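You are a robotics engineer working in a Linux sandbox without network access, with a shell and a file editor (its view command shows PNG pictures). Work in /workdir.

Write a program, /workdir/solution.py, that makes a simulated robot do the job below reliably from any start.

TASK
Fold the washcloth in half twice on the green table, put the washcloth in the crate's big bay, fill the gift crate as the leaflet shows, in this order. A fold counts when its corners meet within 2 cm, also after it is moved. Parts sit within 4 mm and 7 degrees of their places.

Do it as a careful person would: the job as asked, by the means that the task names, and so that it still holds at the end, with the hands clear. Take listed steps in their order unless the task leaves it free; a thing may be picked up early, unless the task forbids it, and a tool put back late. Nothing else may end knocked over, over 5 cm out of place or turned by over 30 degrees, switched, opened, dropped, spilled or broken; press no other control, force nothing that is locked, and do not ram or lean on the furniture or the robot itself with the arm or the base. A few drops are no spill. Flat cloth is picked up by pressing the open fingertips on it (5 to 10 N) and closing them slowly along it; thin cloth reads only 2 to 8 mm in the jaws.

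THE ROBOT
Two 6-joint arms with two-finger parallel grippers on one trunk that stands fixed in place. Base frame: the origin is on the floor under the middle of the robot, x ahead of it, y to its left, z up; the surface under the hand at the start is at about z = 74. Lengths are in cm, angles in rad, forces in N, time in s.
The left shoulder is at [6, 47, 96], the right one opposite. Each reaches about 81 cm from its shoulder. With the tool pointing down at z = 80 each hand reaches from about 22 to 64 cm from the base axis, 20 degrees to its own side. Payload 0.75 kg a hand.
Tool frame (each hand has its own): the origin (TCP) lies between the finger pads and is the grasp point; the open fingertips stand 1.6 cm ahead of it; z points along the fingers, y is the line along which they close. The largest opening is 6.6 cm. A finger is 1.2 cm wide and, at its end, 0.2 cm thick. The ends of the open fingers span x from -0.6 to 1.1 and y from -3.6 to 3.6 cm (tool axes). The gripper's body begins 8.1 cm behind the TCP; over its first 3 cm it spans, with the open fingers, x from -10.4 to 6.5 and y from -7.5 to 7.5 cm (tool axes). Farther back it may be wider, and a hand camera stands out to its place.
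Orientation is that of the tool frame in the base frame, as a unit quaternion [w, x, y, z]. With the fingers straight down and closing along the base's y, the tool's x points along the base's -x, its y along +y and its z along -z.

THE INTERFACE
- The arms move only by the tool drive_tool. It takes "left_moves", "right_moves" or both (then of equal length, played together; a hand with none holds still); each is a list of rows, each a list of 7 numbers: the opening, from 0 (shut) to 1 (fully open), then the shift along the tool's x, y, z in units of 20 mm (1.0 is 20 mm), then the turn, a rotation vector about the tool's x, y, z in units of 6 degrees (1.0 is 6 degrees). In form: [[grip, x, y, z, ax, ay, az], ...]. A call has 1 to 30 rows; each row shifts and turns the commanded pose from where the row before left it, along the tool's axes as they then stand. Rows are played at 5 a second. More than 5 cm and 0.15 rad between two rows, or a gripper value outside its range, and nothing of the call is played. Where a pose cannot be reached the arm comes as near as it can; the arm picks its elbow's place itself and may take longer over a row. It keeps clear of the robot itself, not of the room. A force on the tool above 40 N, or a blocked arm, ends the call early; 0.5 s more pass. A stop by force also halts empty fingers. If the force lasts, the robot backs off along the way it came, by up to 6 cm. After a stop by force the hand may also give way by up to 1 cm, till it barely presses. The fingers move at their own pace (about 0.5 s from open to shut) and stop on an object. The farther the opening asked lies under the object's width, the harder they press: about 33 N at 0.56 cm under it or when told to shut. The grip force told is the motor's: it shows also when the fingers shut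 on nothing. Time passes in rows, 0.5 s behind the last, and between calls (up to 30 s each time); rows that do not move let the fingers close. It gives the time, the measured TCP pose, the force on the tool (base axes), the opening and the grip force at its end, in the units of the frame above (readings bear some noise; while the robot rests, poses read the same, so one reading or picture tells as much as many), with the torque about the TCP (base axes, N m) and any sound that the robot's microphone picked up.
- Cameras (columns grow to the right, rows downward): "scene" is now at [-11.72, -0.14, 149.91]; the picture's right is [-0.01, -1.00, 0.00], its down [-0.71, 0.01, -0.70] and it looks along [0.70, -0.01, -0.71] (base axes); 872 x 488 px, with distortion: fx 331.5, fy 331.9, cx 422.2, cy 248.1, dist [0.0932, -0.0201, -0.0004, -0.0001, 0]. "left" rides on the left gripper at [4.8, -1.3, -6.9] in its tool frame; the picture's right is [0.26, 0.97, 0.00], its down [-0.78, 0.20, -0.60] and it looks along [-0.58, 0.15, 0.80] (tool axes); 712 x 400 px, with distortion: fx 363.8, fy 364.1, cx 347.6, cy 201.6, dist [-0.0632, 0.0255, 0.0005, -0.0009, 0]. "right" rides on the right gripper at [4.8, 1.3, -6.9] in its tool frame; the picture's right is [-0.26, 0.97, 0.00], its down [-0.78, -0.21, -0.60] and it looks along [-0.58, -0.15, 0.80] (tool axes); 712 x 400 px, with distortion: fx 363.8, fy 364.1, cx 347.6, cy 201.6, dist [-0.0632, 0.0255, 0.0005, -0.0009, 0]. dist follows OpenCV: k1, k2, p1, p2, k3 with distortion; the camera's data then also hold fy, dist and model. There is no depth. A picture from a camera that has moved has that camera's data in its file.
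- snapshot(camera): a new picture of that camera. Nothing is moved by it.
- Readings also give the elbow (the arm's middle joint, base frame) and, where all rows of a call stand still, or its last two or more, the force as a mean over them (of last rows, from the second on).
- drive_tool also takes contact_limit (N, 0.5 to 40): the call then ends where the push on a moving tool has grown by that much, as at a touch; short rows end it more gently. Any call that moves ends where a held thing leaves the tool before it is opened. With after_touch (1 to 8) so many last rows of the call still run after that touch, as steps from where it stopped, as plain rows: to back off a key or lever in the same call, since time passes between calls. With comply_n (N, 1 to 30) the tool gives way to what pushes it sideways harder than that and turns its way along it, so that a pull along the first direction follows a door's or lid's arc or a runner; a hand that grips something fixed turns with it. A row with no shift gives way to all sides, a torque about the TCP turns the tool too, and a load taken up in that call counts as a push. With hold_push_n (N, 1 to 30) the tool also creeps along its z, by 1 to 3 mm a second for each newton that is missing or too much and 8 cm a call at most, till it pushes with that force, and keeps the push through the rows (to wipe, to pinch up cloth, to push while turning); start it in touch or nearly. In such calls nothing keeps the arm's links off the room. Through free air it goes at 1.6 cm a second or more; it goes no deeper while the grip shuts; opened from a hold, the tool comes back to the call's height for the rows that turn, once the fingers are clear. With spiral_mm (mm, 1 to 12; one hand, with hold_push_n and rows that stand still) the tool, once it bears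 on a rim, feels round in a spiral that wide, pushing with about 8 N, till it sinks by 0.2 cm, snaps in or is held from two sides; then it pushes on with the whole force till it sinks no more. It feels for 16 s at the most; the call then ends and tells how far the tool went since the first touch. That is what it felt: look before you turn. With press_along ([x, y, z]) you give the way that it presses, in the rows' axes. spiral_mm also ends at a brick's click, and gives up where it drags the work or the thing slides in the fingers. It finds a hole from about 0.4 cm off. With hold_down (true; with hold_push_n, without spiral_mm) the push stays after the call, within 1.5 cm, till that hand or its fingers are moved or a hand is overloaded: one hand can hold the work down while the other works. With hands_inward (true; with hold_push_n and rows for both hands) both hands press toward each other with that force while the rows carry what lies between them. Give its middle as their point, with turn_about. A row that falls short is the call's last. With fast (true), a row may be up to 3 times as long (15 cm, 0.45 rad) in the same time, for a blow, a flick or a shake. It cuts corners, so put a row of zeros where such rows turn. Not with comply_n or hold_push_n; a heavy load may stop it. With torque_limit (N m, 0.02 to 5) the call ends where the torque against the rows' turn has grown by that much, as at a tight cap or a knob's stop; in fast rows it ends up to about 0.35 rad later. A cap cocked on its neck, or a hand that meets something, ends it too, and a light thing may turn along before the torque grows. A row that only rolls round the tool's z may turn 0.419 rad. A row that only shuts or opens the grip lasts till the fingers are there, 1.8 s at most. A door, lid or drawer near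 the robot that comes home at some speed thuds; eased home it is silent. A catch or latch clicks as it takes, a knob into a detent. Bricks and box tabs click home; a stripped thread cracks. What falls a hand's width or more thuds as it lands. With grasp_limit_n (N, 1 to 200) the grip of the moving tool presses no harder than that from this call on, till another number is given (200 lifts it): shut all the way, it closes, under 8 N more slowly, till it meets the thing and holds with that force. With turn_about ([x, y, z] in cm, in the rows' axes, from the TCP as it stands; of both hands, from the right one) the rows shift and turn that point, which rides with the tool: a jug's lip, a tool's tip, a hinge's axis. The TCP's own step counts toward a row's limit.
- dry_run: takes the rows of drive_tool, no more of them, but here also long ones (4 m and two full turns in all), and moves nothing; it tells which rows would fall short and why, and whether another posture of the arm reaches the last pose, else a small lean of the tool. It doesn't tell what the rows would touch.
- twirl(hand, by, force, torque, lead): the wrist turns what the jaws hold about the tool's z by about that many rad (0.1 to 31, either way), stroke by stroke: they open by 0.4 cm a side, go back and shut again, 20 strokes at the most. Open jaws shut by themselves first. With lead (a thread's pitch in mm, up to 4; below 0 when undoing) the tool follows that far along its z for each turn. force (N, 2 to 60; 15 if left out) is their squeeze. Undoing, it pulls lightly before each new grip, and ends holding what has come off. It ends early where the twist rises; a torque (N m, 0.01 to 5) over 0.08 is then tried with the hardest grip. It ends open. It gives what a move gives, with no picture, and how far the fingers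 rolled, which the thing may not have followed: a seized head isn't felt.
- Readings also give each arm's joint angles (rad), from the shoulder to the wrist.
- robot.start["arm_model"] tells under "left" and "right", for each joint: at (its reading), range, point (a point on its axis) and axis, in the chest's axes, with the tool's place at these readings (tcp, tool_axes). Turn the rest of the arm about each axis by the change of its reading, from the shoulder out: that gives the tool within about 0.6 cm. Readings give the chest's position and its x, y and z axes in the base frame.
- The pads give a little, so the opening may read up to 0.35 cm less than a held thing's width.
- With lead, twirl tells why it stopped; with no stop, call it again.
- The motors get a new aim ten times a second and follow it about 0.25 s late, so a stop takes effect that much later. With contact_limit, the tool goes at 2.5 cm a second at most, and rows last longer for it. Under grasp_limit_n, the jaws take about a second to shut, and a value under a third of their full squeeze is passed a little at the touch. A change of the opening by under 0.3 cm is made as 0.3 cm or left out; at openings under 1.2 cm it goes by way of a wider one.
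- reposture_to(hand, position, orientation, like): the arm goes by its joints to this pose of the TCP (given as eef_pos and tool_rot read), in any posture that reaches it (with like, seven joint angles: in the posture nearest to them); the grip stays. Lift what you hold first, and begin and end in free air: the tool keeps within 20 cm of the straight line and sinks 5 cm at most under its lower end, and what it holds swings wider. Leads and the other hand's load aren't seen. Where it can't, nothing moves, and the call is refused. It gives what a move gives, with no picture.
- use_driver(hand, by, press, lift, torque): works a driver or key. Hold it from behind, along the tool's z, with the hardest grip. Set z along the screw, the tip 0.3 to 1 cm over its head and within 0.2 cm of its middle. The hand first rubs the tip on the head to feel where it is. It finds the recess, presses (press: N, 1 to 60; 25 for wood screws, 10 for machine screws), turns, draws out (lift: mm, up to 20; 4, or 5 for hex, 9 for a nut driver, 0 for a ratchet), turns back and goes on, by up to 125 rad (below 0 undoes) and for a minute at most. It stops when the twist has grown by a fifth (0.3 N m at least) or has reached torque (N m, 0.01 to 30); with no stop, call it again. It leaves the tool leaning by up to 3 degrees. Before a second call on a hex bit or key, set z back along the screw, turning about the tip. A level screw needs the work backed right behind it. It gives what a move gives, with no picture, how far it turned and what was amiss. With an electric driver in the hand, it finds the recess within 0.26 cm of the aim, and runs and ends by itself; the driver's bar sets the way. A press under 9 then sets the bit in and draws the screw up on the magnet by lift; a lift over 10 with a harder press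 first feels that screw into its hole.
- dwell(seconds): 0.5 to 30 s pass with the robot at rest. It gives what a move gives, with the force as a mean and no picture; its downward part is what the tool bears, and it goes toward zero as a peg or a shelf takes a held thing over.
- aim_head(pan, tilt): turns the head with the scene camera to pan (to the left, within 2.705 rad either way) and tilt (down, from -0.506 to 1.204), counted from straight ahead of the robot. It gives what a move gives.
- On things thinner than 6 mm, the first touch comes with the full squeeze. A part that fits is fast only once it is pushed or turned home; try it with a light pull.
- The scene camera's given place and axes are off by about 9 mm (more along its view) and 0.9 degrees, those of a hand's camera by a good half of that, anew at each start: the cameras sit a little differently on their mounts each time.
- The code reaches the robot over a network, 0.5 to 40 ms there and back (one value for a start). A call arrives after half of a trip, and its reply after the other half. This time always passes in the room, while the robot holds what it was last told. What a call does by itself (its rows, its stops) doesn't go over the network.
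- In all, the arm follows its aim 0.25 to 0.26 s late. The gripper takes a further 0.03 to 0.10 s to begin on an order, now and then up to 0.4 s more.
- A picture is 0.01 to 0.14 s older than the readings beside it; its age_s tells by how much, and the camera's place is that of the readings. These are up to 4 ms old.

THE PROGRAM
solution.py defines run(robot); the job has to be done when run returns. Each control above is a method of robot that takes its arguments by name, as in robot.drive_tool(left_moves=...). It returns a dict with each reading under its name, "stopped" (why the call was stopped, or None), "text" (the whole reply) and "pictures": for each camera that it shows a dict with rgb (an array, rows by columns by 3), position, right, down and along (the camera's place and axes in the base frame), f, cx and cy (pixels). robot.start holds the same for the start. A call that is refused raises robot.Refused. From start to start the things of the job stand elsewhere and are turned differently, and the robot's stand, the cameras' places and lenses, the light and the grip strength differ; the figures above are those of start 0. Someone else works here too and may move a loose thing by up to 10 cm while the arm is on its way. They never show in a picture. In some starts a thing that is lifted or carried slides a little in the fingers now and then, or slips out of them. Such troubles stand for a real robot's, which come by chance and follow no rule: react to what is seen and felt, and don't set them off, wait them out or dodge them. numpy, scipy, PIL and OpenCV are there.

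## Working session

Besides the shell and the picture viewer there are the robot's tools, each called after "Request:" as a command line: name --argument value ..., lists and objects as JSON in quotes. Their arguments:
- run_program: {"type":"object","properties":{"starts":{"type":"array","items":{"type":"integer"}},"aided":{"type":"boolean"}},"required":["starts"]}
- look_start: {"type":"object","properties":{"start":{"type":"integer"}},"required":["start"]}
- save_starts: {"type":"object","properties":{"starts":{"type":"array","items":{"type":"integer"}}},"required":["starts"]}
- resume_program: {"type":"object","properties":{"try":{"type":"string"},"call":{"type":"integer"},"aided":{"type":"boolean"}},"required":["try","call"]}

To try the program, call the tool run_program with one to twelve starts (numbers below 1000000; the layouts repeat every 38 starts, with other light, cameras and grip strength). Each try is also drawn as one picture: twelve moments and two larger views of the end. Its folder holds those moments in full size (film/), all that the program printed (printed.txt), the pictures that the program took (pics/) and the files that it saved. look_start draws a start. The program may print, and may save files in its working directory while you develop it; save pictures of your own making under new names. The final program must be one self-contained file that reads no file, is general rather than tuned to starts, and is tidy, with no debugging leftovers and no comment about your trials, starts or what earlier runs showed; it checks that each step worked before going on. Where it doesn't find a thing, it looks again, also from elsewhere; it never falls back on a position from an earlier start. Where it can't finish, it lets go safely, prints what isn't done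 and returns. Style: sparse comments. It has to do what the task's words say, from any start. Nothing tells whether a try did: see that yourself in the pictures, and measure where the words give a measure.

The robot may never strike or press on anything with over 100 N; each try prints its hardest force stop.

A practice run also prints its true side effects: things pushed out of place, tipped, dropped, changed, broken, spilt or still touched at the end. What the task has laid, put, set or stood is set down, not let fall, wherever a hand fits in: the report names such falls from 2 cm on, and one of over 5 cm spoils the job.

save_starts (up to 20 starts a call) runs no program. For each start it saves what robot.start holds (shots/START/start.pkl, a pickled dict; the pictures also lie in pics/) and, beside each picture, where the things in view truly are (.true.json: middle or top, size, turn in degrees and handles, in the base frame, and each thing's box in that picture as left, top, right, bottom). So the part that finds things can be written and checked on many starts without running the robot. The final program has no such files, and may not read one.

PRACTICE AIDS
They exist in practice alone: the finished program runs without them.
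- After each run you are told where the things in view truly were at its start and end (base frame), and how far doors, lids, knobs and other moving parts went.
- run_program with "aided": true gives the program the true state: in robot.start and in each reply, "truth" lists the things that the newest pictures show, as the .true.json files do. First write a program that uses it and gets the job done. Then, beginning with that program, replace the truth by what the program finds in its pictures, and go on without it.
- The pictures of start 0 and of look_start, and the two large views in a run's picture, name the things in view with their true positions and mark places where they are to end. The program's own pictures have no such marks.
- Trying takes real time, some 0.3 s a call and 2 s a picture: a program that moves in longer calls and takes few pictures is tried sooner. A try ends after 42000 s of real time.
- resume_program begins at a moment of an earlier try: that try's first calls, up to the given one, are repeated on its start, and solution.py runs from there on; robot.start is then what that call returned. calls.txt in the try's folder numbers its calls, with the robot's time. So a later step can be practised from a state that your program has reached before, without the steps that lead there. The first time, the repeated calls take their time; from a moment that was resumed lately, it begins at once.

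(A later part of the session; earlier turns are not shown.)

```bash
cd /workdir; cat src/g_plates.py
```

```text
from src.f_cloth import *


# The dividers and the card

# Pairs of grips, the left hand's and the right hand's: place along the plate, height, lean
GRIPS = {kind: [[pose((x, 0, z), facing(180, lean)) for x, z, lean in pair] for pair in pairs] for kind, *pairs in (
    ("long", ((-7.9, 3.5, -40), (0.9, 3.9, 12))),
    ("short", ((-5.0, 3.5, -40), (3.3, 3.9, 12)), ((-1.6, 3.8, -40), (3.3, 3.9, 26))),
    ("card", ((-2.2, 3.3, -45), (1.6, 5.4, 20))))}
SEATS = (pose((0, -10.1, 0.6), rz(180)), pose((3.25, -10.1, 0.6), rz(-90)), pose((-3.25, -10.1, 0.6), rz(-90)),
         pose((-10.35, 6.03, 1.2), rz(-90)))
MEETING = pose((34, 0, 80), rz(-90))
SHAPES = {kind: Shape(boxes, step=0.25) for kind, boxes in PLATES.items()}
CLAMPED = (0.2, 0.05, 0.25, 0.008, 0.02, 0.008)
SEATED = (0.15, 0.1, 0.3, 0.01, 0.02, 0.005)


def clamped(grip):
    """A plate's pose in the hand once the pads have squared it."""
    R = rexp(np.cross(grip[:3, 1], Y * np.sign(grip[1, 1]))) @ grip[:3, :3]
    return pose(grip[:3, 3] * (1, 0, 1), R)


def entry(kind):
    """Poses of a plate relative to its seat: one corner goes in first and bears on that end of the slot.
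    The card is also pressed flat against the crate's wall."""
    if kind == "card":
        end, steps = -1, ((-0.6, -0.45, 4.8, 12, 3), (-0.6, -0.45, 3.4, 12, 3), (-0.6, 0.3, 3.4, 12, 3),
                          (-0.6, 0.3, 2.2, 12, 3), (0.3, 0.3, 2.2, 12, 3), (0.55, 0.35, 2.2, 2, 2),
                          (0.5, 0.3, 1.7, -1.5, 1), (0.05, 0.08, 1.2, 0, 0), (0, 0.03, 0.45, 0, 0))
    else:
        tilt = 6 if kind == "long" else 9
        end, steps = 1, ((-0.25, 0, 5.8, tilt, 0), (-0.25, 0, 3.9, tilt, 0), (0.15, 0, 3.8, tilt, 0),
                         (0.22, 0, 3.8, 0, 0), (0, 0, 3.3, 0, 0), (0, 0, -0.1, 0, 0))
    half = PLATES[kind][0][1]
    return [pose((end * (half + x), y, z), rx(roll) @ ry(end * tilt)) @ pose(-end * half * X)
            for x, y, z, tilt, roll in steps]


class Fitting(Folding):
    def holds_plate(self, arm, kind):
        return -0.17 < arm.width - 2 * PLATES[kind][0][3] < 0.15

    def rack_grips(self, index):
        """The plate's frame in the rack, taken from either end, and the pair of grips that the left hand has room for."""
        world, (kind, slot) = self.world, SLOTS[index]
        world.shapes["rack"] = rack_shape(SLOTS[index + 1:])
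        found = [(frame, pair) for least in (0.5, 0.25) for pair in GRIPS[kind] for frame in (slot, slot @ pose(R=rz(180)))
                 for T in [world.place("rack") @ frame @ pair[0]]
                 if self.fits(self.left, [T, T @ pose(-2.5 * Z), T @ pose(-5.5 * Z), shifted(T, 3 * Z)], 2.4, least=least)]
        world.shapes["rack"] = rack_shape(SLOTS[index:])
        if not found:
            raise Trouble("the rack is out of reach")
        return found[0]

    def sees_rack(self):
        """Plates may lean in their slots; then the bare rack is matched."""
        world = self.world
        view, full = world.look(self.left), world.shapes["rack"]
        if world.observe(view, "rack", 0.65):
            return True
        world.shapes["rack"] = rack_shape(())
        found = world.observe(view, "rack")
        world.shapes["rack"] = full
        return found

    def draw_plate(self, index):
        """The left hand takes a plate out of the rack. Gives the grip that this leaves for the right hand."""
        body, world, arm = self.body, self.world, self.left
        kind = SLOTS[index][0]
        for _ in range(5):
            frame, (grip, other) = self.rack_grips(index)
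            arm.opening, planned = 4.5, world.place("rack") @ frame @ grip
            self.travel({arm: planned @ pose(-5.5 * Z)})
            if not self.sees_rack():
                self.survey()
                continue
            T = world.place("rack") @ frame @ grip
            if np.linalg.norm((T - planned)[:3, 3]) > 1:
                continue
            arm.opening = 2.2
            stopped = body.go(arm, T @ pose(-3 * Z), T, step=1.0)
            if not stopped:
                body.settle({arm: T}, 0.15, 2)
                if np.linalg.norm((T - arm.tool())[:3, 3]) < 0.6:
                    break
            self.back_off(arm, 2.4)
        else:
            raise Trouble("the hand does not get to the plate in the rack")
        body.grip(arm, 0, 3)
        body.note("left grip", frame[0, 0], grip[0, 3], untwist(inv(T) @ arm.tool()), arm.width)
        world.hold(arm, SHAPES[kind], clamped(inv(arm.tool()) @ T @ inv(grip)), CLAMPED)
        world.shapes["rack"] = rack_shape(SLOTS[index + 1:])
        world.loosen("rack", 0.05)
        out = arm.line(shifted(T, 1.5 * Z), step=0.5)
        if self.holds_plate(arm, kind):
            body.play({arm: out + arm.line(shifted(T, 5 * Z), start=out[-1], step=2.0)})
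        body.note("drawn", arm.width, self.truth())
        return other

    def hand_over(self, kind, taker, grip, meeting):
        """The other hand takes the held plate by its faces. Tells whether it has it."""
        body, world, giver = self.body, self.world, self.world.holder
        for _ in range(3):
            taker.opening = 4.5
            self.travel({giver: meeting @ inv(world.in_hand()), taker: meeting @ grip @ pose(-6 * Z)}, last=taker)
            if not any([world.observe(world.look(arm), "held", 0.45) for arm in (None, taker)]):
                return False
            if self.plate_off(meeting) > 1.5:
                continue
            if self.clamp(kind, taker, grip):
                self.back_off(giver, min(OPEN, giver.width + 2.1))
                return True
        return False

    def clamp(self, kind, arm, grip):
        """Closes a hand on the faces of the plate before it. Tells whether it holds."""
        body, world = self.body, self.world
        T, arm.opening = world.place("held") @ grip, 2.2
        stopped = body.go(arm, T @ pose(-3 * Z), T, step=1.0)
        if not stopped:
            body.settle({arm: T}, 0.15, 2)
            body.grip(arm, 0, 3)
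        body.note("clamp", arm.name, stopped, untwist(inv(T) @ arm.tool()), arm.width, self.truth())
        if not self.holds_plate(arm, kind):
            self.back_off(arm, 2.4)
            return False
        world.hold(arm, SHAPES[kind], clamped(inv(arm.tool()) @ world.place("held")), CLAMPED)
        return True

    def back_off(self, arm, opening):
        away = arm.line(arm.target() @ pose(-7 * Z), step=1.8)
        self.body.play({arm: [arm.aim] * 2 + away}, {arm: [opening]})

    def plate_off(self, T):
        """How far the held or standing plate is from a pose, at the worst of its points."""
        P = self.world.shapes["held"].P
        return np.linalg.norm(apply(inv(T) @ self.world.place("held"), P) - P, axis=1).max()

    def watch(self, names, *views):
        """Takes in what pictures show of things. Tells whether all were found."""
        return np.any([[self.world.observe(view, name, 0.45) for name in names] for view in views], 0).all()

    def gauge_card(self):
        """The hand that holds the card sees only its edge, so the other one looks at its face."""
        world, ((grip_left, grip_right),) = self.world, GRIPS["card"]
        middle = MEETING @ pose((-1.6, 0, 2.8))
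        self.left.opening = OPEN
        self.travel({self.left: vantage(self.left, middle[:3, 3], (MEETING @ grip_left)[:3, :3], 18),
                     self.right: middle @ pose(R=rx(40)) @ pose(-2.8 * Z) @ grip_right}, last=self.left)
        world.loosen("held", 0.7)
        world.observe(world.look(self.left), "held")
        self.body.note("gauged", self.truth())

    def enter(self, kind, way):
        """Tells whether the hand got to the end of the way."""
        body, arm = self.body, self.right
        body.go(arm, way[0], step=0.5)
        body.settle({arm: way[0]}, 0.1)
        entered = -2 if kind == "card" else -1
        stopped = body.go(arm, *way[1:entered], step=0.35, turn=0.03)
        if not stopped and kind != "card":
            body.settle({arm: way[-2]}, 0.15, 2)
        body.note("entry", stopped, untwist(inv(way[entered - 1]) @ arm.tool()), arm.force)
        if not stopped:
            body.play({arm: arm.line(*way[entered:], step=0.4)}, contact_limit=18)
        body.note("entered", stopped, untwist(inv(way[-1]) @ arm.tool()), arm.force, self.truth())
        return np.linalg.norm((way[-1] - arm.tool())[:3, 3]) < 0.65

    def insert(self, kind, seat):
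        """Lowers the held plate into its slot. Tells whether it is in."""
        body, world, arm = self.body, self.world, self.right
        names = ("crate",) if kind == "card" else ("crate", "held")

        def poses():
            return [world.place("crate") @ seat @ T @ inv(world.in_hand()) for T in entry(kind)]

        for attempt in range(5):
            if kind == "card":
                self.gauge_card()
            above = shifted(poses()[0], 1.0 * Z)
            self.travel({arm: above, self.left: PARK["left"]})
            view = world.look()
            if not self.holds_plate(arm, kind):
                return False
            if not self.watch(names, view, world.look(arm)):
                world.track(view, "crate")
                continue
            body.note("hover", self.truth())
            way = poses()
            if np.linalg.norm((way[0] - above)[:3, 3]) > 2.5:
                continue
            home = self.enter(kind, way)
            if kind != "card":
                found = self.watch(names, world.look(), world.look(arm))
                home = self.plate_off(world.place("crate") @ seat) < 0.9 and (found or home or attempt > 1)
                body.note("seat", found, self.plate_off(world.place("crate") @ seat))
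            if home:
                return True
            body.go(arm, shifted(arm.target(), (above[2, 3] - arm.target()[2, 3]) * Z), step=0.7)
        raise Trouble(f"the {kind} plate does not go in")

    def stands_in(self, kind, T, *arms):
        """Tells whether the cameras show a plate standing free at a pose."""
        self.world.hold(None, SHAPES[kind], T, SEATED)
        seen = any(self.world.observe(self.world.look(arm), "held", 0.45) for arm in arms)
        self.body.note("stands", seen, self.plate_off(T), self.truth())
        return seen and self.plate_off(T) < 0.6


# A plate that has got away

FLIP = pose(R=rz(180))
FLAT = {kind: pose(R=rx(90)) @ pose(-shape.middle) for kind, shape in SHAPES.items()}
LYING = (0.4, 0.6, 0.4, 0.08, 0.04, 0.04)
PINCHED = (0.2, 0.15, 0.2, 0.02, 0.03, 0.03)
# Slots and print, which tell a plate's top from its bottom
MARKS = {"long": list(product((-3.25, 3.25), [0.1], (2.6, 3.1, 3.6))), "short": list(product([0], [0.1], (0.5, 1, 1.5))),
         "card": list(product(np.linspace(-1.6, 1.6, 17), [0.1], (3.8, 4.0, 4.2, 4.4)))}


def floor_at(P, floors):
    """The height of the table, or of one of the floors, under each point."""
    camera = pose((40, 0, 900), DOWN)
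    rays = unit(apply(inv(camera), P))
    return 900 - cast(camera, rays, floors)[0] * rays[:, 2]


def resting(kind, T, floors):
    """The pose in which a lying plate comes to rest from about the pose T."""
    flat = T @ inv(FLAT[kind])
    P = (0.85 * apply(FLAT[kind], SHAPES[kind].P)) @ flat[:3, :3].T
    z, *slope = linprog(X, -np.c_[np.ones(len(P)), P[:, :2]], -floor_at(P + flat[:3, 3], floors), bounds=(None, None)).x
    R = rexp(np.cross(flat[:3, 2], unit(Z - vec(*slope, 0)))) @ flat[:3, :3]
    return pose((*flat[:2, 3], z + PLATES[kind][0][3]), R) @ FLAT[kind]


def locate_plate(view, camera, kind, spots, known):
    """The pose in which a flat plate's colour best fills its outline, or None; known upright things are left out."""
    paints = ("white",) if kind == "card" else ("purple", "pink")
    v, u = np.nonzero(view.mask(*paints))
    rays = view.rays(np.c_[u, v])
    upright = apply(camera, rays * cast(camera, rays, known)[0][:, None])[:, 2] > TABLE + 1.6
    view.label[v[upright], u[upright]] = -1
    spots = spots[view.shows(camera, spots[:, None] + vec(X, Y, -X, -Y), *paints).mean(1) > 0.4]
    rim = np.array([(x, y, 0) for x, y in product((-1, -0.7, -0.35, 0, 0.35, 0.7, 1), repeat=2) if 1 in (abs(x), abs(y))])
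    half, best = apply(FLAT[kind], SHAPES[kind].P).max(0), (0.58, None)
    for yaw in range(0, 180, 3) if len(spots) else ():
        inside, outside = (view.shows(camera, spots[:, None] + (rim * (half + d)) @ rz(yaw).T, *paints).mean(1)
                           for d in ((-0.3, 0.4) if view.arm else (-0.8, 0.6)))
        if (inside - outside).max() > best[0]:
            best = (inside - outside).max(), pose(spots[np.argmax(inside - outside)], rz(yaw)) @ FLAT[kind]
    return best[1]


def edge_grips(kind):
    """Poses of a hand that has a flat plate's edges between its fingertips, each with the width of that grip."""
    places = {"long": [(x, 0, 0, 4.2) for x in (-4.5, 4.5, -7.5, 7.5)], "short": [(x, 0, 0, 4.2) for x in (-2, 2, -4.5, 4.5)],
              "card": [(0, 1.2, 90, 5.0), (1.4, 0, 0, 5.6), (-1.4, 0, 0, 5.6)]}[kind]
    for lean, (x, y, yaw, span), turn in product((0, 10, -10, 20, -20), places, (0, 180)):
        T = tip_pose(vec(x, y, -PLATES[kind][0][3]), facing(yaw + turn, lean))
        yield inv(FLAT[kind]) @ T @ pose(-0.35 * X), span


class Retrieving(Fitting):
    def sees_lying(self, kind):
        """Looks for a plate that lies anywhere, and then along it from above, where a standing one would look thin."""
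        world, shape = self.world, SHAPES[kind]
        floors = [(Shape(boxes), world.place(name)) for name, boxes in (("rack", RACK), ("crate", CRATE))]

        def locate(view, spots):
            spots[:, 2] = floor_at(spots, floors) + 0.3
            return locate_plate(view, world.camera(view), kind, spots, world.solids())

        def rate(T):
            world.hold(None, shape, T, LYING)
            M, _, share, _ = world.match(view, "held")
            face, marks = (view.sample(view.project(apply(M, P))) for P in (0.7 * shape.P + 0.3 * shape.middle, MARKS[kind]))
            self.body.note("rate", T[:3, 3], share, np.linalg.norm(marks - np.median(face, 0), axis=1).mean())
            return share + np.linalg.norm(marks - np.median(face, 0), axis=1).mean() / 100

        scene = world.look()
        T = locate(scene, table_spots(world.front + 1, 70, world.right_end + 2, world.left_end - 2, 0.4))
        if T is None:
            return False
        x, y, _ = middle = apply(T, shape.middle)
        arm = self.left if y > 0 else self.right
        yaw = np.degrees(np.arctan2(T[1, 0], T[0, 0]))
        poses = (vantage(arm, middle, facing(yaw + turn, lean), 25, (0, -0.05))
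                 for lean in range(25, -30, -5) for turn in (0, 180, 25, 155, -25, 205))
        above = next((U for U in poses if self.fits(arm, [U])), None)
        if above is None:
            return False
        arm.opening = OPEN
        self.travel({arm: above})
        view = world.look(arm)
        T = locate(view, table_spots(x - 3, x + 3, y - 3, y + 3, 0.2))
        if T is not None:
            T = resting(kind, T, floors) @ inv(FLAT[kind])
            turns = range(0, 360, 90 if kind == "card" else 180)
            world.hold(None, shape, max((T @ pose(R=rz(turn)) @ FLAT[kind] for turn in turns), key=rate), LYING)
            self.watch(["held"], view, scene)
            T = resting(kind, world.place("held"), floors)
            self.body.note("found", world.place("held")[:3].T, self.plate_off(T), self.truth())
            if self.plate_off(T) < 0.7:
                world.hold(None, shape, T, (0.2, 0.05, 0.2, 0.01, 0.02, 0.005))
        self.park()
        return T is not None

    def pass_plan(self, kind, giver, held):
        """How the other hand can take a plate that is held by its edges, each hand coming from its own side.
        Gives the taker, its pair of grips, the plate's end that these count from, and the meeting; or None."""
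        taker, plans = self.left if giver is self.right else self.right, []
        for roll, yaw, end, pair in product(range(-75, 76, 15), range(0, 360, 15), (pose(), FLIP), GRIPS[kind]):
            meeting = pose((36, 0, 87), rz(yaw) @ rx(roll)) @ pose(-SHAPES[kind].middle)
            poses = {giver: meeting @ inv(held @ end), taker: meeting @ pair[taker is self.right]}
            spread = poses[self.right][1, 2] - poses[self.left][1, 2]
            if spread > 0.5 and all(arm.reaches(T, 0.1) and arm.reaches(T @ pose(-7 * Z)) for arm, T in poses.items()):
                plans.append((spread, poses, (taker, pair, end, meeting)))
        for _, poses, plan in sorted(plans, key=lambda entry: -entry[0]):
            if apart(*(arm.hull(arm.joints(T), 2.4 if arm is taker else 6) for arm, T in poses.items())) > 0.5:
                return plan
        return None

    def pinch_edges(self, kind, arm, grip, span):
        """Presses the fingertips down on either side of the lying plate and lifts it. Tells whether they hold."""
        body, world = self.body, self.world
        T = world.place("held") @ grip
        body.go(arm, T @ pose(-0.8 * Z), step=1.0)
        body.settle({arm: T @ pose(-0.8 * Z)}, 0.1)
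        if not body.play({arm: arm.line(T, step=0.3) + [arm.joints(T)] * 3}, hold_push_n=4):
            body.grip(arm, 0, 4, hold_push_n=3)
        body.note("edges", untwist(inv(T) @ arm.tool()), arm.width)
        if abs(arm.width - span + 0.15) > 0.4:
            body.grip(arm, min(OPEN, span + 1.4))
        body.go(arm, shifted(T, 1.5 * Z), shifted(T, 4 * Z), step=0.8)
        body.anchor(arm)
        body.note("edges lifted", arm.width, self.truth())
        if abs(arm.width - span + 0.15) > 0.4:
            return False
        world.hold(arm, SHAPES[kind], inv(grip), PINCHED)
        return True

    def approach(self, arm, grip, opening):
        """Tells whether the hand, from just before its grip, sees the plate where it was."""
        before, arm.opening = self.world.place("held"), opening
        self.travel({arm: before @ grip @ pose(-6 * Z)})
        return self.world.observe(self.world.look(arm), "held", 0.35) and self.plate_off(before) < 1.5

    def take_lying(self, index):
        """One hand lifts the plate by its edges and the other takes it by its faces. Gives the right hand's grip."""
        world, kind = self.world, SLOTS[index][0]
        for arm, (grip, span) in product(self.arms, edge_grips(kind)):
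            T, opening = world.place("held") @ grip, min(OPEN, span + 1.4)
            if self.fits(arm, [T @ pose(-0.7 * Z), T @ pose(-6 * Z), shifted(T, 4 * Z)], opening, least=0.15):
                plan = self.pass_plan(kind, arm, inv(grip))
                if plan:
                    break
        else:
            raise Trouble(f"the fallen {kind} plate is out of reach")
        taker, pair, end, meeting = plan
        if self.approach(arm, grip, opening) and self.pinch_edges(kind, arm, grip, span):
            world.hold(arm, SHAPES[kind], world.in_hand() @ end, PINCHED)
            if self.hand_over(kind, taker, pair[taker is self.right], meeting):
                self.park(arm)
        return pair[1]

    def take_again(self, index):
        """Draws a plate out of the crate that stands there amiss."""
        world, arm, kind = self.world, self.right, SLOTS[index][0]
        seat, grip = world.place("crate") @ SEATS[index], GRIPS[kind][0][1]
        world.hold(None, SHAPES[kind], seat, (0.4, 0.5, 0.8, 0.1, 0.07, 0.03))
        world.observe(world.look(), "held", 0.45)
        if self.plate_off(seat) < 4 and self.approach(arm, grip, 4.5) and self.clamp(kind, arm, grip):
            self.body.go(arm, seat @ pose(6 * Z) @ inv(world.in_hand()), step=0.6, turn=0.03)
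        return grip

    def pack_plate(self, index):
        world, kind, seat = self.world, SLOTS[index][0], SEATS[index]
        take = standing = self.draw_plate
        for _ in range(6):
            try:
                grip = take(index)
                if world.holder is self.left and self.holds_plate(self.left, kind):
                    self.hand_over(kind, self.right, grip, MEETING @ pose(-grip[0, 3] * X))
                inserted = world.holder is self.right and self.holds_plate(self.right, kind) and self.insert(kind, seat)
            except Slip:
                inserted = False
            arm = world.holder
            if arm and not inserted and arm.width > 0.04:
                raise Trouble(f"the {kind} plate does not show in the hand")
            world.drop()
            if arm:
                self.back_off(arm, 1.4)
            if arm is self.right:
                standing = self.take_again
                if self.stands_in(kind, world.place("crate") @ seat, arm, None):
                    world.drop()
                    world.shapes["crate"] = Shape(world.shapes["crate"].boxes + boxes_at(seat, PLATES[kind]))
                    return
            world.drop()
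            self.survey()
            take = self.take_lying if self.sees_lying(kind) else standing
        raise Trouble(f"the {kind} plate has got away")
```

```bash
cd /workdir; cat src/a_base.py src/c_robot.py
```

```text
from itertools import product

import numpy as np
import cv2
from scipy.optimize import linprog
from scipy.spatial import cKDTree
from scipy.spatial.transform import Rotation
from scipy.stats import theilslopes

TABLE = 74.0
DOWN = np.diag([-1.0, 1.0, -1.0])
SIDE = {"left": 1.0, "right": -1.0}
X, Y, Z = np.eye(3)


def vec(*v):
    return np.array(v, float)


def unit(v):
    return v / (np.linalg.norm(v, axis=-1, keepdims=True) + 1e-12)


def rexp(v):
    return cv2.Rodrigues(np.asarray(v, float))[0]


def rlog(R):
    return Rotation.from_matrix(R).as_rotvec()


def rx(deg):
    return rexp(X * np.radians(deg))


def ry(deg):
    return rexp(Y * np.radians(deg))


def rz(deg):
    return rexp(Z * np.radians(deg))


def pose(p=(0, 0, 0), R=np.eye(3)):
    T = np.eye(4)
    T[:3, :3], T[:3, 3] = R, p
    return T


def inv(T):
    return pose(-T[:3, :3].T @ T[:3, 3], T[:3, :3].T)


def apply(T, P):
    return np.asarray(P, float) @ T[:3, :3].T + T[:3, 3]


def twist(v):
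    return pose(v[:3], rexp(v[3:]))


def untwist(T):
    return np.r_[T[:3, 3], rlog(T[:3, :3])]


def shifted(T, d):
    return pose(T[:3, 3] + d, T[:3, :3])


def blend(A, B, t):
    R = A[:3, :3] @ rexp(t * rlog(A[:3, :3].T @ B[:3, :3]))
    return pose(A[:3, 3] + t * (B[:3, 3] - A[:3, 3]), R)
from src.b_vision import *


# Arms

LOW = vec(-3.054, -1.815, 0.035, -3.054, -1.833, -3.054)
HIGH = vec(3.054, 1.222, 3.107, 3.054, 2.199, 3.054)
EASY_LOW = vec(-1.7, -1.3, 0.5, -2.6, 0.3, -2.93)
EASY_HIGH = vec(1.7, 1.15, 2.8, 2.6, 2.12, 2.93)
UPPER, FORE, HAND = vec(5.955, 0, 30), 30.0, 19.97
OPEN = 6.6
FINGER_LINES = (((0.877, 0.244, 1.45), (1.62, 1.802, -2.2)), ((0.3, -0.016, 1.516), (-0.3, -0.013, 1.494)),
                ((-0.139, -0.005, 1.45), (-1.956, 0.496, -3.6)))
FINGER_HULLS = (
    [(0.85, -0.02, 1.55), (0.85, 0.25, 1.55), (-0.2, -0.02, 1.55), (-0.2, 0.25, 1.55), (1.7, 1.95, -2.5),
     (1.9, 0.45, -3.6), (1.9, 2.3, -3.6), (-2.6, 0.6, -5.4), (-2.6, 2.3, -5.4)],
    [(x, y, z) for y in (0.45, 2.55) for x, z in ((1.9, -3.6), (2.6, -4.35), (2.9, -5.2), (2.7, -6.2), (-2.6, -6.2))])


def prism(outline, half, step=1.2):
    """Points round an outline in x and z, drawn out to either side in y."""
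    corners = np.array(outline, float)
    rim = np.vstack([np.linspace(a, b, int(np.linalg.norm(b - a) / step) + 1, endpoint=False)
                     for a, b in zip(corners, np.roll(corners, -1, 0))])
    return np.array([(x, y, z) for x, z in rim for y in np.linspace(-half, half, int(2 * half / step) + 2)])


FINGER = np.array([(x, y, z) for z in np.linspace(1.6, -8, 17)
                   for x in np.linspace(np.interp(-z, (-1.6, 3.6, 5), (-0.4, -2.4, -2.8)),
                                        np.interp(-z, (-1.6, 2.4, 3.6), (0.9, 1.9, 2.9)), 4)
                   for y in np.linspace(np.interp(-z, (0, 3.6), (0, 0.4)), np.interp(-z, (-1.6, 3.6), (0.27, 2.5)), 4)])
PALM = (prism([(-2.7, -8.1), (2.8, -8.1), (2.8, -10.7), (-2.7, -10.7)], 7.5),
        prism([(2.8, -8.3), (4.3, -7.6), (5.3, -6.8), (6.6, -8.2), (5.5, -9.4), (2.8, -9.2)], 2.2),
        prism([(-3.2, -11), (-6.2, -11.4), (-10.4, -9.7), (-11.4, -12), (-7.3, -14), (-3.2, -14)], 2.3))


class Trouble(Exception):
    pass


class Slip(Trouble):
    pass


def shoulder(name):
    return vec(6, 47 * SIDE[name], 96)


def links(name, q):
    s = -SIDE[name]
    T = pose(shoulder(name), rexp(Z * s * q[0]))
    out = [T]
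    for p, turn in ((0 * Z, Y * q[1]), (UPPER, Y * q[2]), (FORE * Z, Z * s * q[3]), (0 * Z, Y * q[4]),
                    (HAND * Z, Z * s * q[5])):
        T = T @ pose(p, rexp(turn))
        out.append(T)
    return out


def forward(name, q):
    return links(name, q)[-1]


def inverse(name, T):
    s = -SIDE[name]
    w = T[:3, 3] - HAND * T[:3, 2] - shoulder(name)
    upper, bend = np.linalg.norm(UPPER), np.arctan2(UPPER[0], UPPER[2])
    c = (w @ w - upper ** 2 - FORE ** 2) / (2 * upper * FORE)
    elbow = np.arccos(np.clip(c, -1, 1))
    lean = np.arctan2(np.hypot(w[0], w[1]), w[2]) - np.arctan2(FORE * np.sin(elbow), upper + FORE * np.cos(elbow))
    pan = np.arctan2(w[1], w[0])
    W = (rexp(Z * pan) @ rexp(Y * (lean + elbow))).T @ T[:3, :3]
    return vec(s * pan, lean - bend, elbow + bend, s * np.arctan2(W[1, 2], W[0, 2]),
               np.arccos(np.clip(W[2, 2], -1, 1)), s * np.arctan2(W[2, 1], -W[2, 0]))


def slopes(f, n, h=1e-4):
    """Twist of the pose f(x), in its own frame, for each part of x near 0."""
    back = inv(f(np.zeros(n)))
    return np.array([untwist(back @ f(h * e)) for e in np.eye(n)]).T / h


class Arm:
    """An arm whose poses are true ones: the readings' errors, once estimated, are taken out."""

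    def __init__(self, name):
        self.name, self.side = name, SIDE[name]
        self.error = np.zeros(18)
        along, right = unit(vec(-0.577, 0.153 * self.side, 0.802)), unit(vec(0.256 * self.side, 0.967, 0))
        down = unit(np.cross(along, right))
        self.mount = pose((4.76, -1.26 * self.side, -7.0), np.c_[np.cross(down, along), down, along])
        self.way, self.trim = np.zeros(6), np.zeros(6)
        self.opening = OPEN
        self.travel, self.load = np.zeros(6), np.zeros((0, 3))
        self.q = self.aim = self.command = self.width = self.force = None
        self.lost = True

    def read(self, reply):
        q = np.delete(np.array(reply[self.name + "_joint angles"], float), 2)
        T = forward(self.name, q)
        J = T[:3, :3] @ slopes(lambda d: forward(self.name, q + d), 6)[:3]
        self.q = q + J.T @ np.linalg.solve(J @ J.T + 100 * np.eye(3), reply[self.name + "_eef_pos"] - T[:3, 3])
        self.width = reply[self.name + "_grip_width"]
        self.force = np.array(reply[self.name + "_wrist_force"], float)

    def base(self, error):
        return pose(shoulder(self.name)) @ twist(error[:6]) @ pose(-shoulder(self.name))

    def tool(self, q=None, error=None):
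        error = self.error if error is None else error
        return self.base(error) @ forward(self.name, (self.q if q is None else q) + error[6:12] + error[12:])

    def camera(self):
        return self.tool() @ self.mount

    def target(self):
        return self.tool(self.aim)

    def joints(self, T):
        return inverse(self.name, inv(self.base(self.error)) @ T) - self.error[6:12] - self.error[12:]

    def reaches(self, T, spare=0.0):
        q = self.joints(T)
        return bool((q > EASY_LOW + spare).all() and (q < EASY_HIGH - spare).all())

    def stretch(self, q):
        return np.linalg.norm((links(self.name, q)[3][:3, 3] - shoulder(self.name))[:2])

    def order(self, q):
        """The pose to command so that the joints, with their sag and friction, come to q."""
        reach = self.stretch(q)
        sag = vec(0, -0.45 * reach, -5.5, 0, -3, 0)
        friction = vec(1.6, 0.8 + 0.23 * reach, 5.3, 2.6, 3.5, 2.0)
        self.way = np.where(np.abs(q - self.aim) > 7e-4, np.sign(q - self.aim), self.way)
        self.travel += np.abs(q - self.aim)
        self.aim = q
        return forward(self.name, np.clip(q + (sag + friction * self.way) / 1000 + self.trim, LOW + 0.02, HIGH - 0.02))

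    def line(self, *poses, start=None, step=3.0, turn=0.1):
        """Joint angles, a row apart, along straight lines through the poses."""
        start = self.aim if start is None else start
        path, A = [], self.tool(start)
        for B in poses:
            d = untwist(inv(A) @ B)
            n = int(max(np.linalg.norm(d[:3]) / step, np.linalg.norm(d[3:]) / turn)) + 1
            path += [self.joints(blend(A, B, (i + 1) / n)) for i in range(n)]
            A = B
        steps = np.abs(np.diff([start, *path], axis=0))
        if steps.max() > 0.6 or np.min(path, 0)[2] < 0.25 or (np.abs(np.array(path)[:, [3, 5]]) > 3.03).any():
            raise Trouble(f"the {self.name} arm cannot follow a path")
        return path

    def swing(self, goal, start=None, step=3.0, turn=0.1):
        """Joint angles, a row apart, as the joints turn evenly to those of goal."""
        start = self.aim if start is None else start
        T = [self.tool(start + (goal - start) * t) for t in np.linspace(0, 1, 7)]
        d = np.array([untwist(inv(a) @ b) for a, b in zip(T, T[1:])])
        n = int(6 * max(np.linalg.norm(d[:, :3], axis=1).max() / step, np.linalg.norm(d[:, 3:], axis=1).max() / turn))
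        return [start + (goal - start) * t for t in np.linspace(0, 1, n + 2)[1:]]

    def eased(self, path):
        """Far out, the shoulder stalls unless it rises slowly."""
        rows = []
        for a, b in zip([self.aim, *path], path):
            n = int(max(0, a[1] - b[1]) / np.interp(self.stretch(a), (48, 53, 56), (0.15, 0.04, 0.018))) + 1
            rows += list(np.linspace(a, b, n + 1)[1:])
        return rows

    def finger_points(self, points, width=None):
        half = Y * (self.width if width is None else width) / 2
        return [(np.array(points, float) + half) * (1, s, 1) for s in (-1, 1)]

    def hull(self, q, width=None):
        """Points of the hand and forearm, each with a radius, in the base frame."""
        frames = [self.base(self.error) @ T for T in links(self.name, q + self.error[6:12] + self.error[12:])]
        P = apply(frames[5], np.vstack([*self.finger_points(FINGER, self.opening if width is None else width),
                                        *PALM, self.load]))
        wrist = frames[3][:3, 3]
        spine = np.vstack([np.linspace(apply(frames[5], -13 * Z), wrist, 3), np.linspace(wrist, frames[2][:3, 3], 9)])
        return np.vstack([P, spine]), np.r_[np.zeros(len(P)), 3.5, 4.0, np.full(len(spine) - 2, 4.5)]

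    def mask_fingers(self, view):
        for hull in FINGER_HULLS:
            for P in self.finger_points(hull):
                C = apply(inv(self.mount), P)
                C[:, 2] = np.maximum(C[:, 2], 0.3)
                view.cover((C[:, None] + np.linspace(0, 1, 9)[:, None, None, None] * (C[None] - C[:, None])).reshape(-1, 3))

    def mask_arm(self, view, camera):
        """Leaves this arm out of another camera's picture."""
        frames = [inv(camera) @ self.base(self.error) @ T for T in links(self.name, self.q + self.error[6:12])]
        for P in (*self.finger_points(FINGER), *PALM):
            view.cover(apply(frames[5], P))
        joints = [apply(frames[5], -12 * Z), *(frames[i][:3, 3] for i in (3, 2, 1))]
        ball = 4.5 * unit(np.array(list(product((-1, 0, 1), repeat=3)), float))
        for a, b in zip(joints, joints[1:]):
            view.cover((np.linspace(a, b, 6)[:, None] + ball).reshape(-1, 3))

    def fit_mount(self, view):
        """Finds how the camera sits on the hand from the outline of the open fingers."""
        view.free[:] = True
        P, D, step = [], [], []
        for (a, b), n, sign in zip(np.array(FINGER_LINES), (30, 8, 30), (-1, 1, 1)):
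            for s, p in zip((-1, 1), self.finger_points(a + np.linspace(0.03, 1, n)[:, None] * (b - a))):
                P.append(p)
                D.append(np.tile(unit(b - a) * (1, s, 1), (n, 1)))
                step.append(np.full((n, 3), 60.0 * s * sign))
        edges = np.vstack(P), np.vstack(D), np.vstack(step), np.ones(sum(map(len, P)))
        J = slopes(lambda d: inv(self.mount @ twist(d)), 6)
        cov = J @ np.diag(vec(0.4, 0.4, 0.65, 0.006, 0.006, 0.006) ** 2) @ J.T
        nominal = inv(self.mount)
        fits = [fit_edges(view, M, edges, cov) for M in search_edges(view, nominal, edges, cov)]
        M, _, share = max(fits, key=lambda fit: fit[2])
        if share > 0.7:
            self.mount = inv(fit_edges(view, M, edges, cov, (2, 1.5, 1), nominal)[0])
        return share > 0.7


class Body:
    """Moves both arms."""

    def __init__(self, robot):
        self.robot = robot
        self.left, self.right = self.arms = Arm("left"), Arm("right")
        for arm in self.arms:
            arm.read(robot.start)
            arm.aim, arm.command = arm.q, forward(arm.name, arm.q)

    def note(self, *words):
        pass

    def call(self, control, **arguments):
        reply = getattr(self.robot, control)(**arguments)
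        for arm in self.arms:
            arm.read(reply)
        return reply

    def anchor(self, arm):
        """Rows are relative; a move by the joints sets the commanded pose anew. Failing that, it is estimated."""
        arm.aim, arm.trim = arm.q, np.zeros(6)
        T = arm.command = arm.order(arm.q)
        x, y, z, w = Rotation.from_matrix(T[:3, :3]).as_quat().tolist()
        try:
            self.call("reposture_to", hand=arm.name, position=T[:3, 3].tolist(), orientation=[w, x, y, z])
        except self.robot.Refused:
            arm.lost = True
        else:
            arm.lost = False

    def play(self, paths, openings=None, **options):
        """Plays joint paths of one or both arms together. Gives why it stopped early, or None."""
        count = max(map(len, paths.values()))
        for first in range(0, count, 30):
            moves = {}
            for arm, path in paths.items():
                rows = moves[arm.name + "_moves"] = []
                for i in range(first, min(first + 30, count)):
                    if openings and arm in openings:
                        arm.opening = openings[arm][min(i, len(openings[arm]) - 1)]
                    T = arm.order(path[min(i, len(path) - 1)])
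                    d = untwist(inv(arm.command) @ T)
                    d /= max(1, np.linalg.norm(d[:3]) / 4.9, np.linalg.norm(d[3:]) / 0.148)
                    arm.command = arm.command @ twist(d)
                    rows.append(np.r_[np.clip(arm.opening / OPEN, 0, 1), d[:3] / 2, d[3:] / np.radians(6)].tolist())
            stopped = self.call("drive_tool", **moves, **options)["stopped"]
            for arm in paths:
                if stopped or np.abs(arm.q - arm.aim).max() > 0.15:
                    arm.aim, arm.command, arm.lost = arm.q, forward(arm.name, arm.q), True
                    stopped = stopped or "fell short"
            if stopped:
                return stopped
        return None

    def go(self, arm, *poses, step=3.0, turn=0.1):
        return self.play({arm: arm.line(*poses, step=step, turn=turn)})

    def settle(self, goals, within=0.1, tries=4):
        """In free air, trims the commands until the tools rest at their goals."""
        for _ in range(tries):
            paths = {}
            for arm, T in goals.items():
                miss = untwist(inv(arm.tool()) @ T)
                if np.linalg.norm(miss[:3]) + 8 * np.linalg.norm(miss[3:]) > within:
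                    arm.trim = np.clip(arm.trim + np.clip(arm.aim - arm.q, -0.02, 0.02), -0.04, 0.04)
                    arm.aim = arm.q
                    paths[arm] = arm.line(T)
            if not paths or self.play(paths):
                return

    def grip(self, arm, opening, rows=2, **options):
        return self.play({arm: [arm.aim] * rows}, {arm: [opening]}, **options)
```

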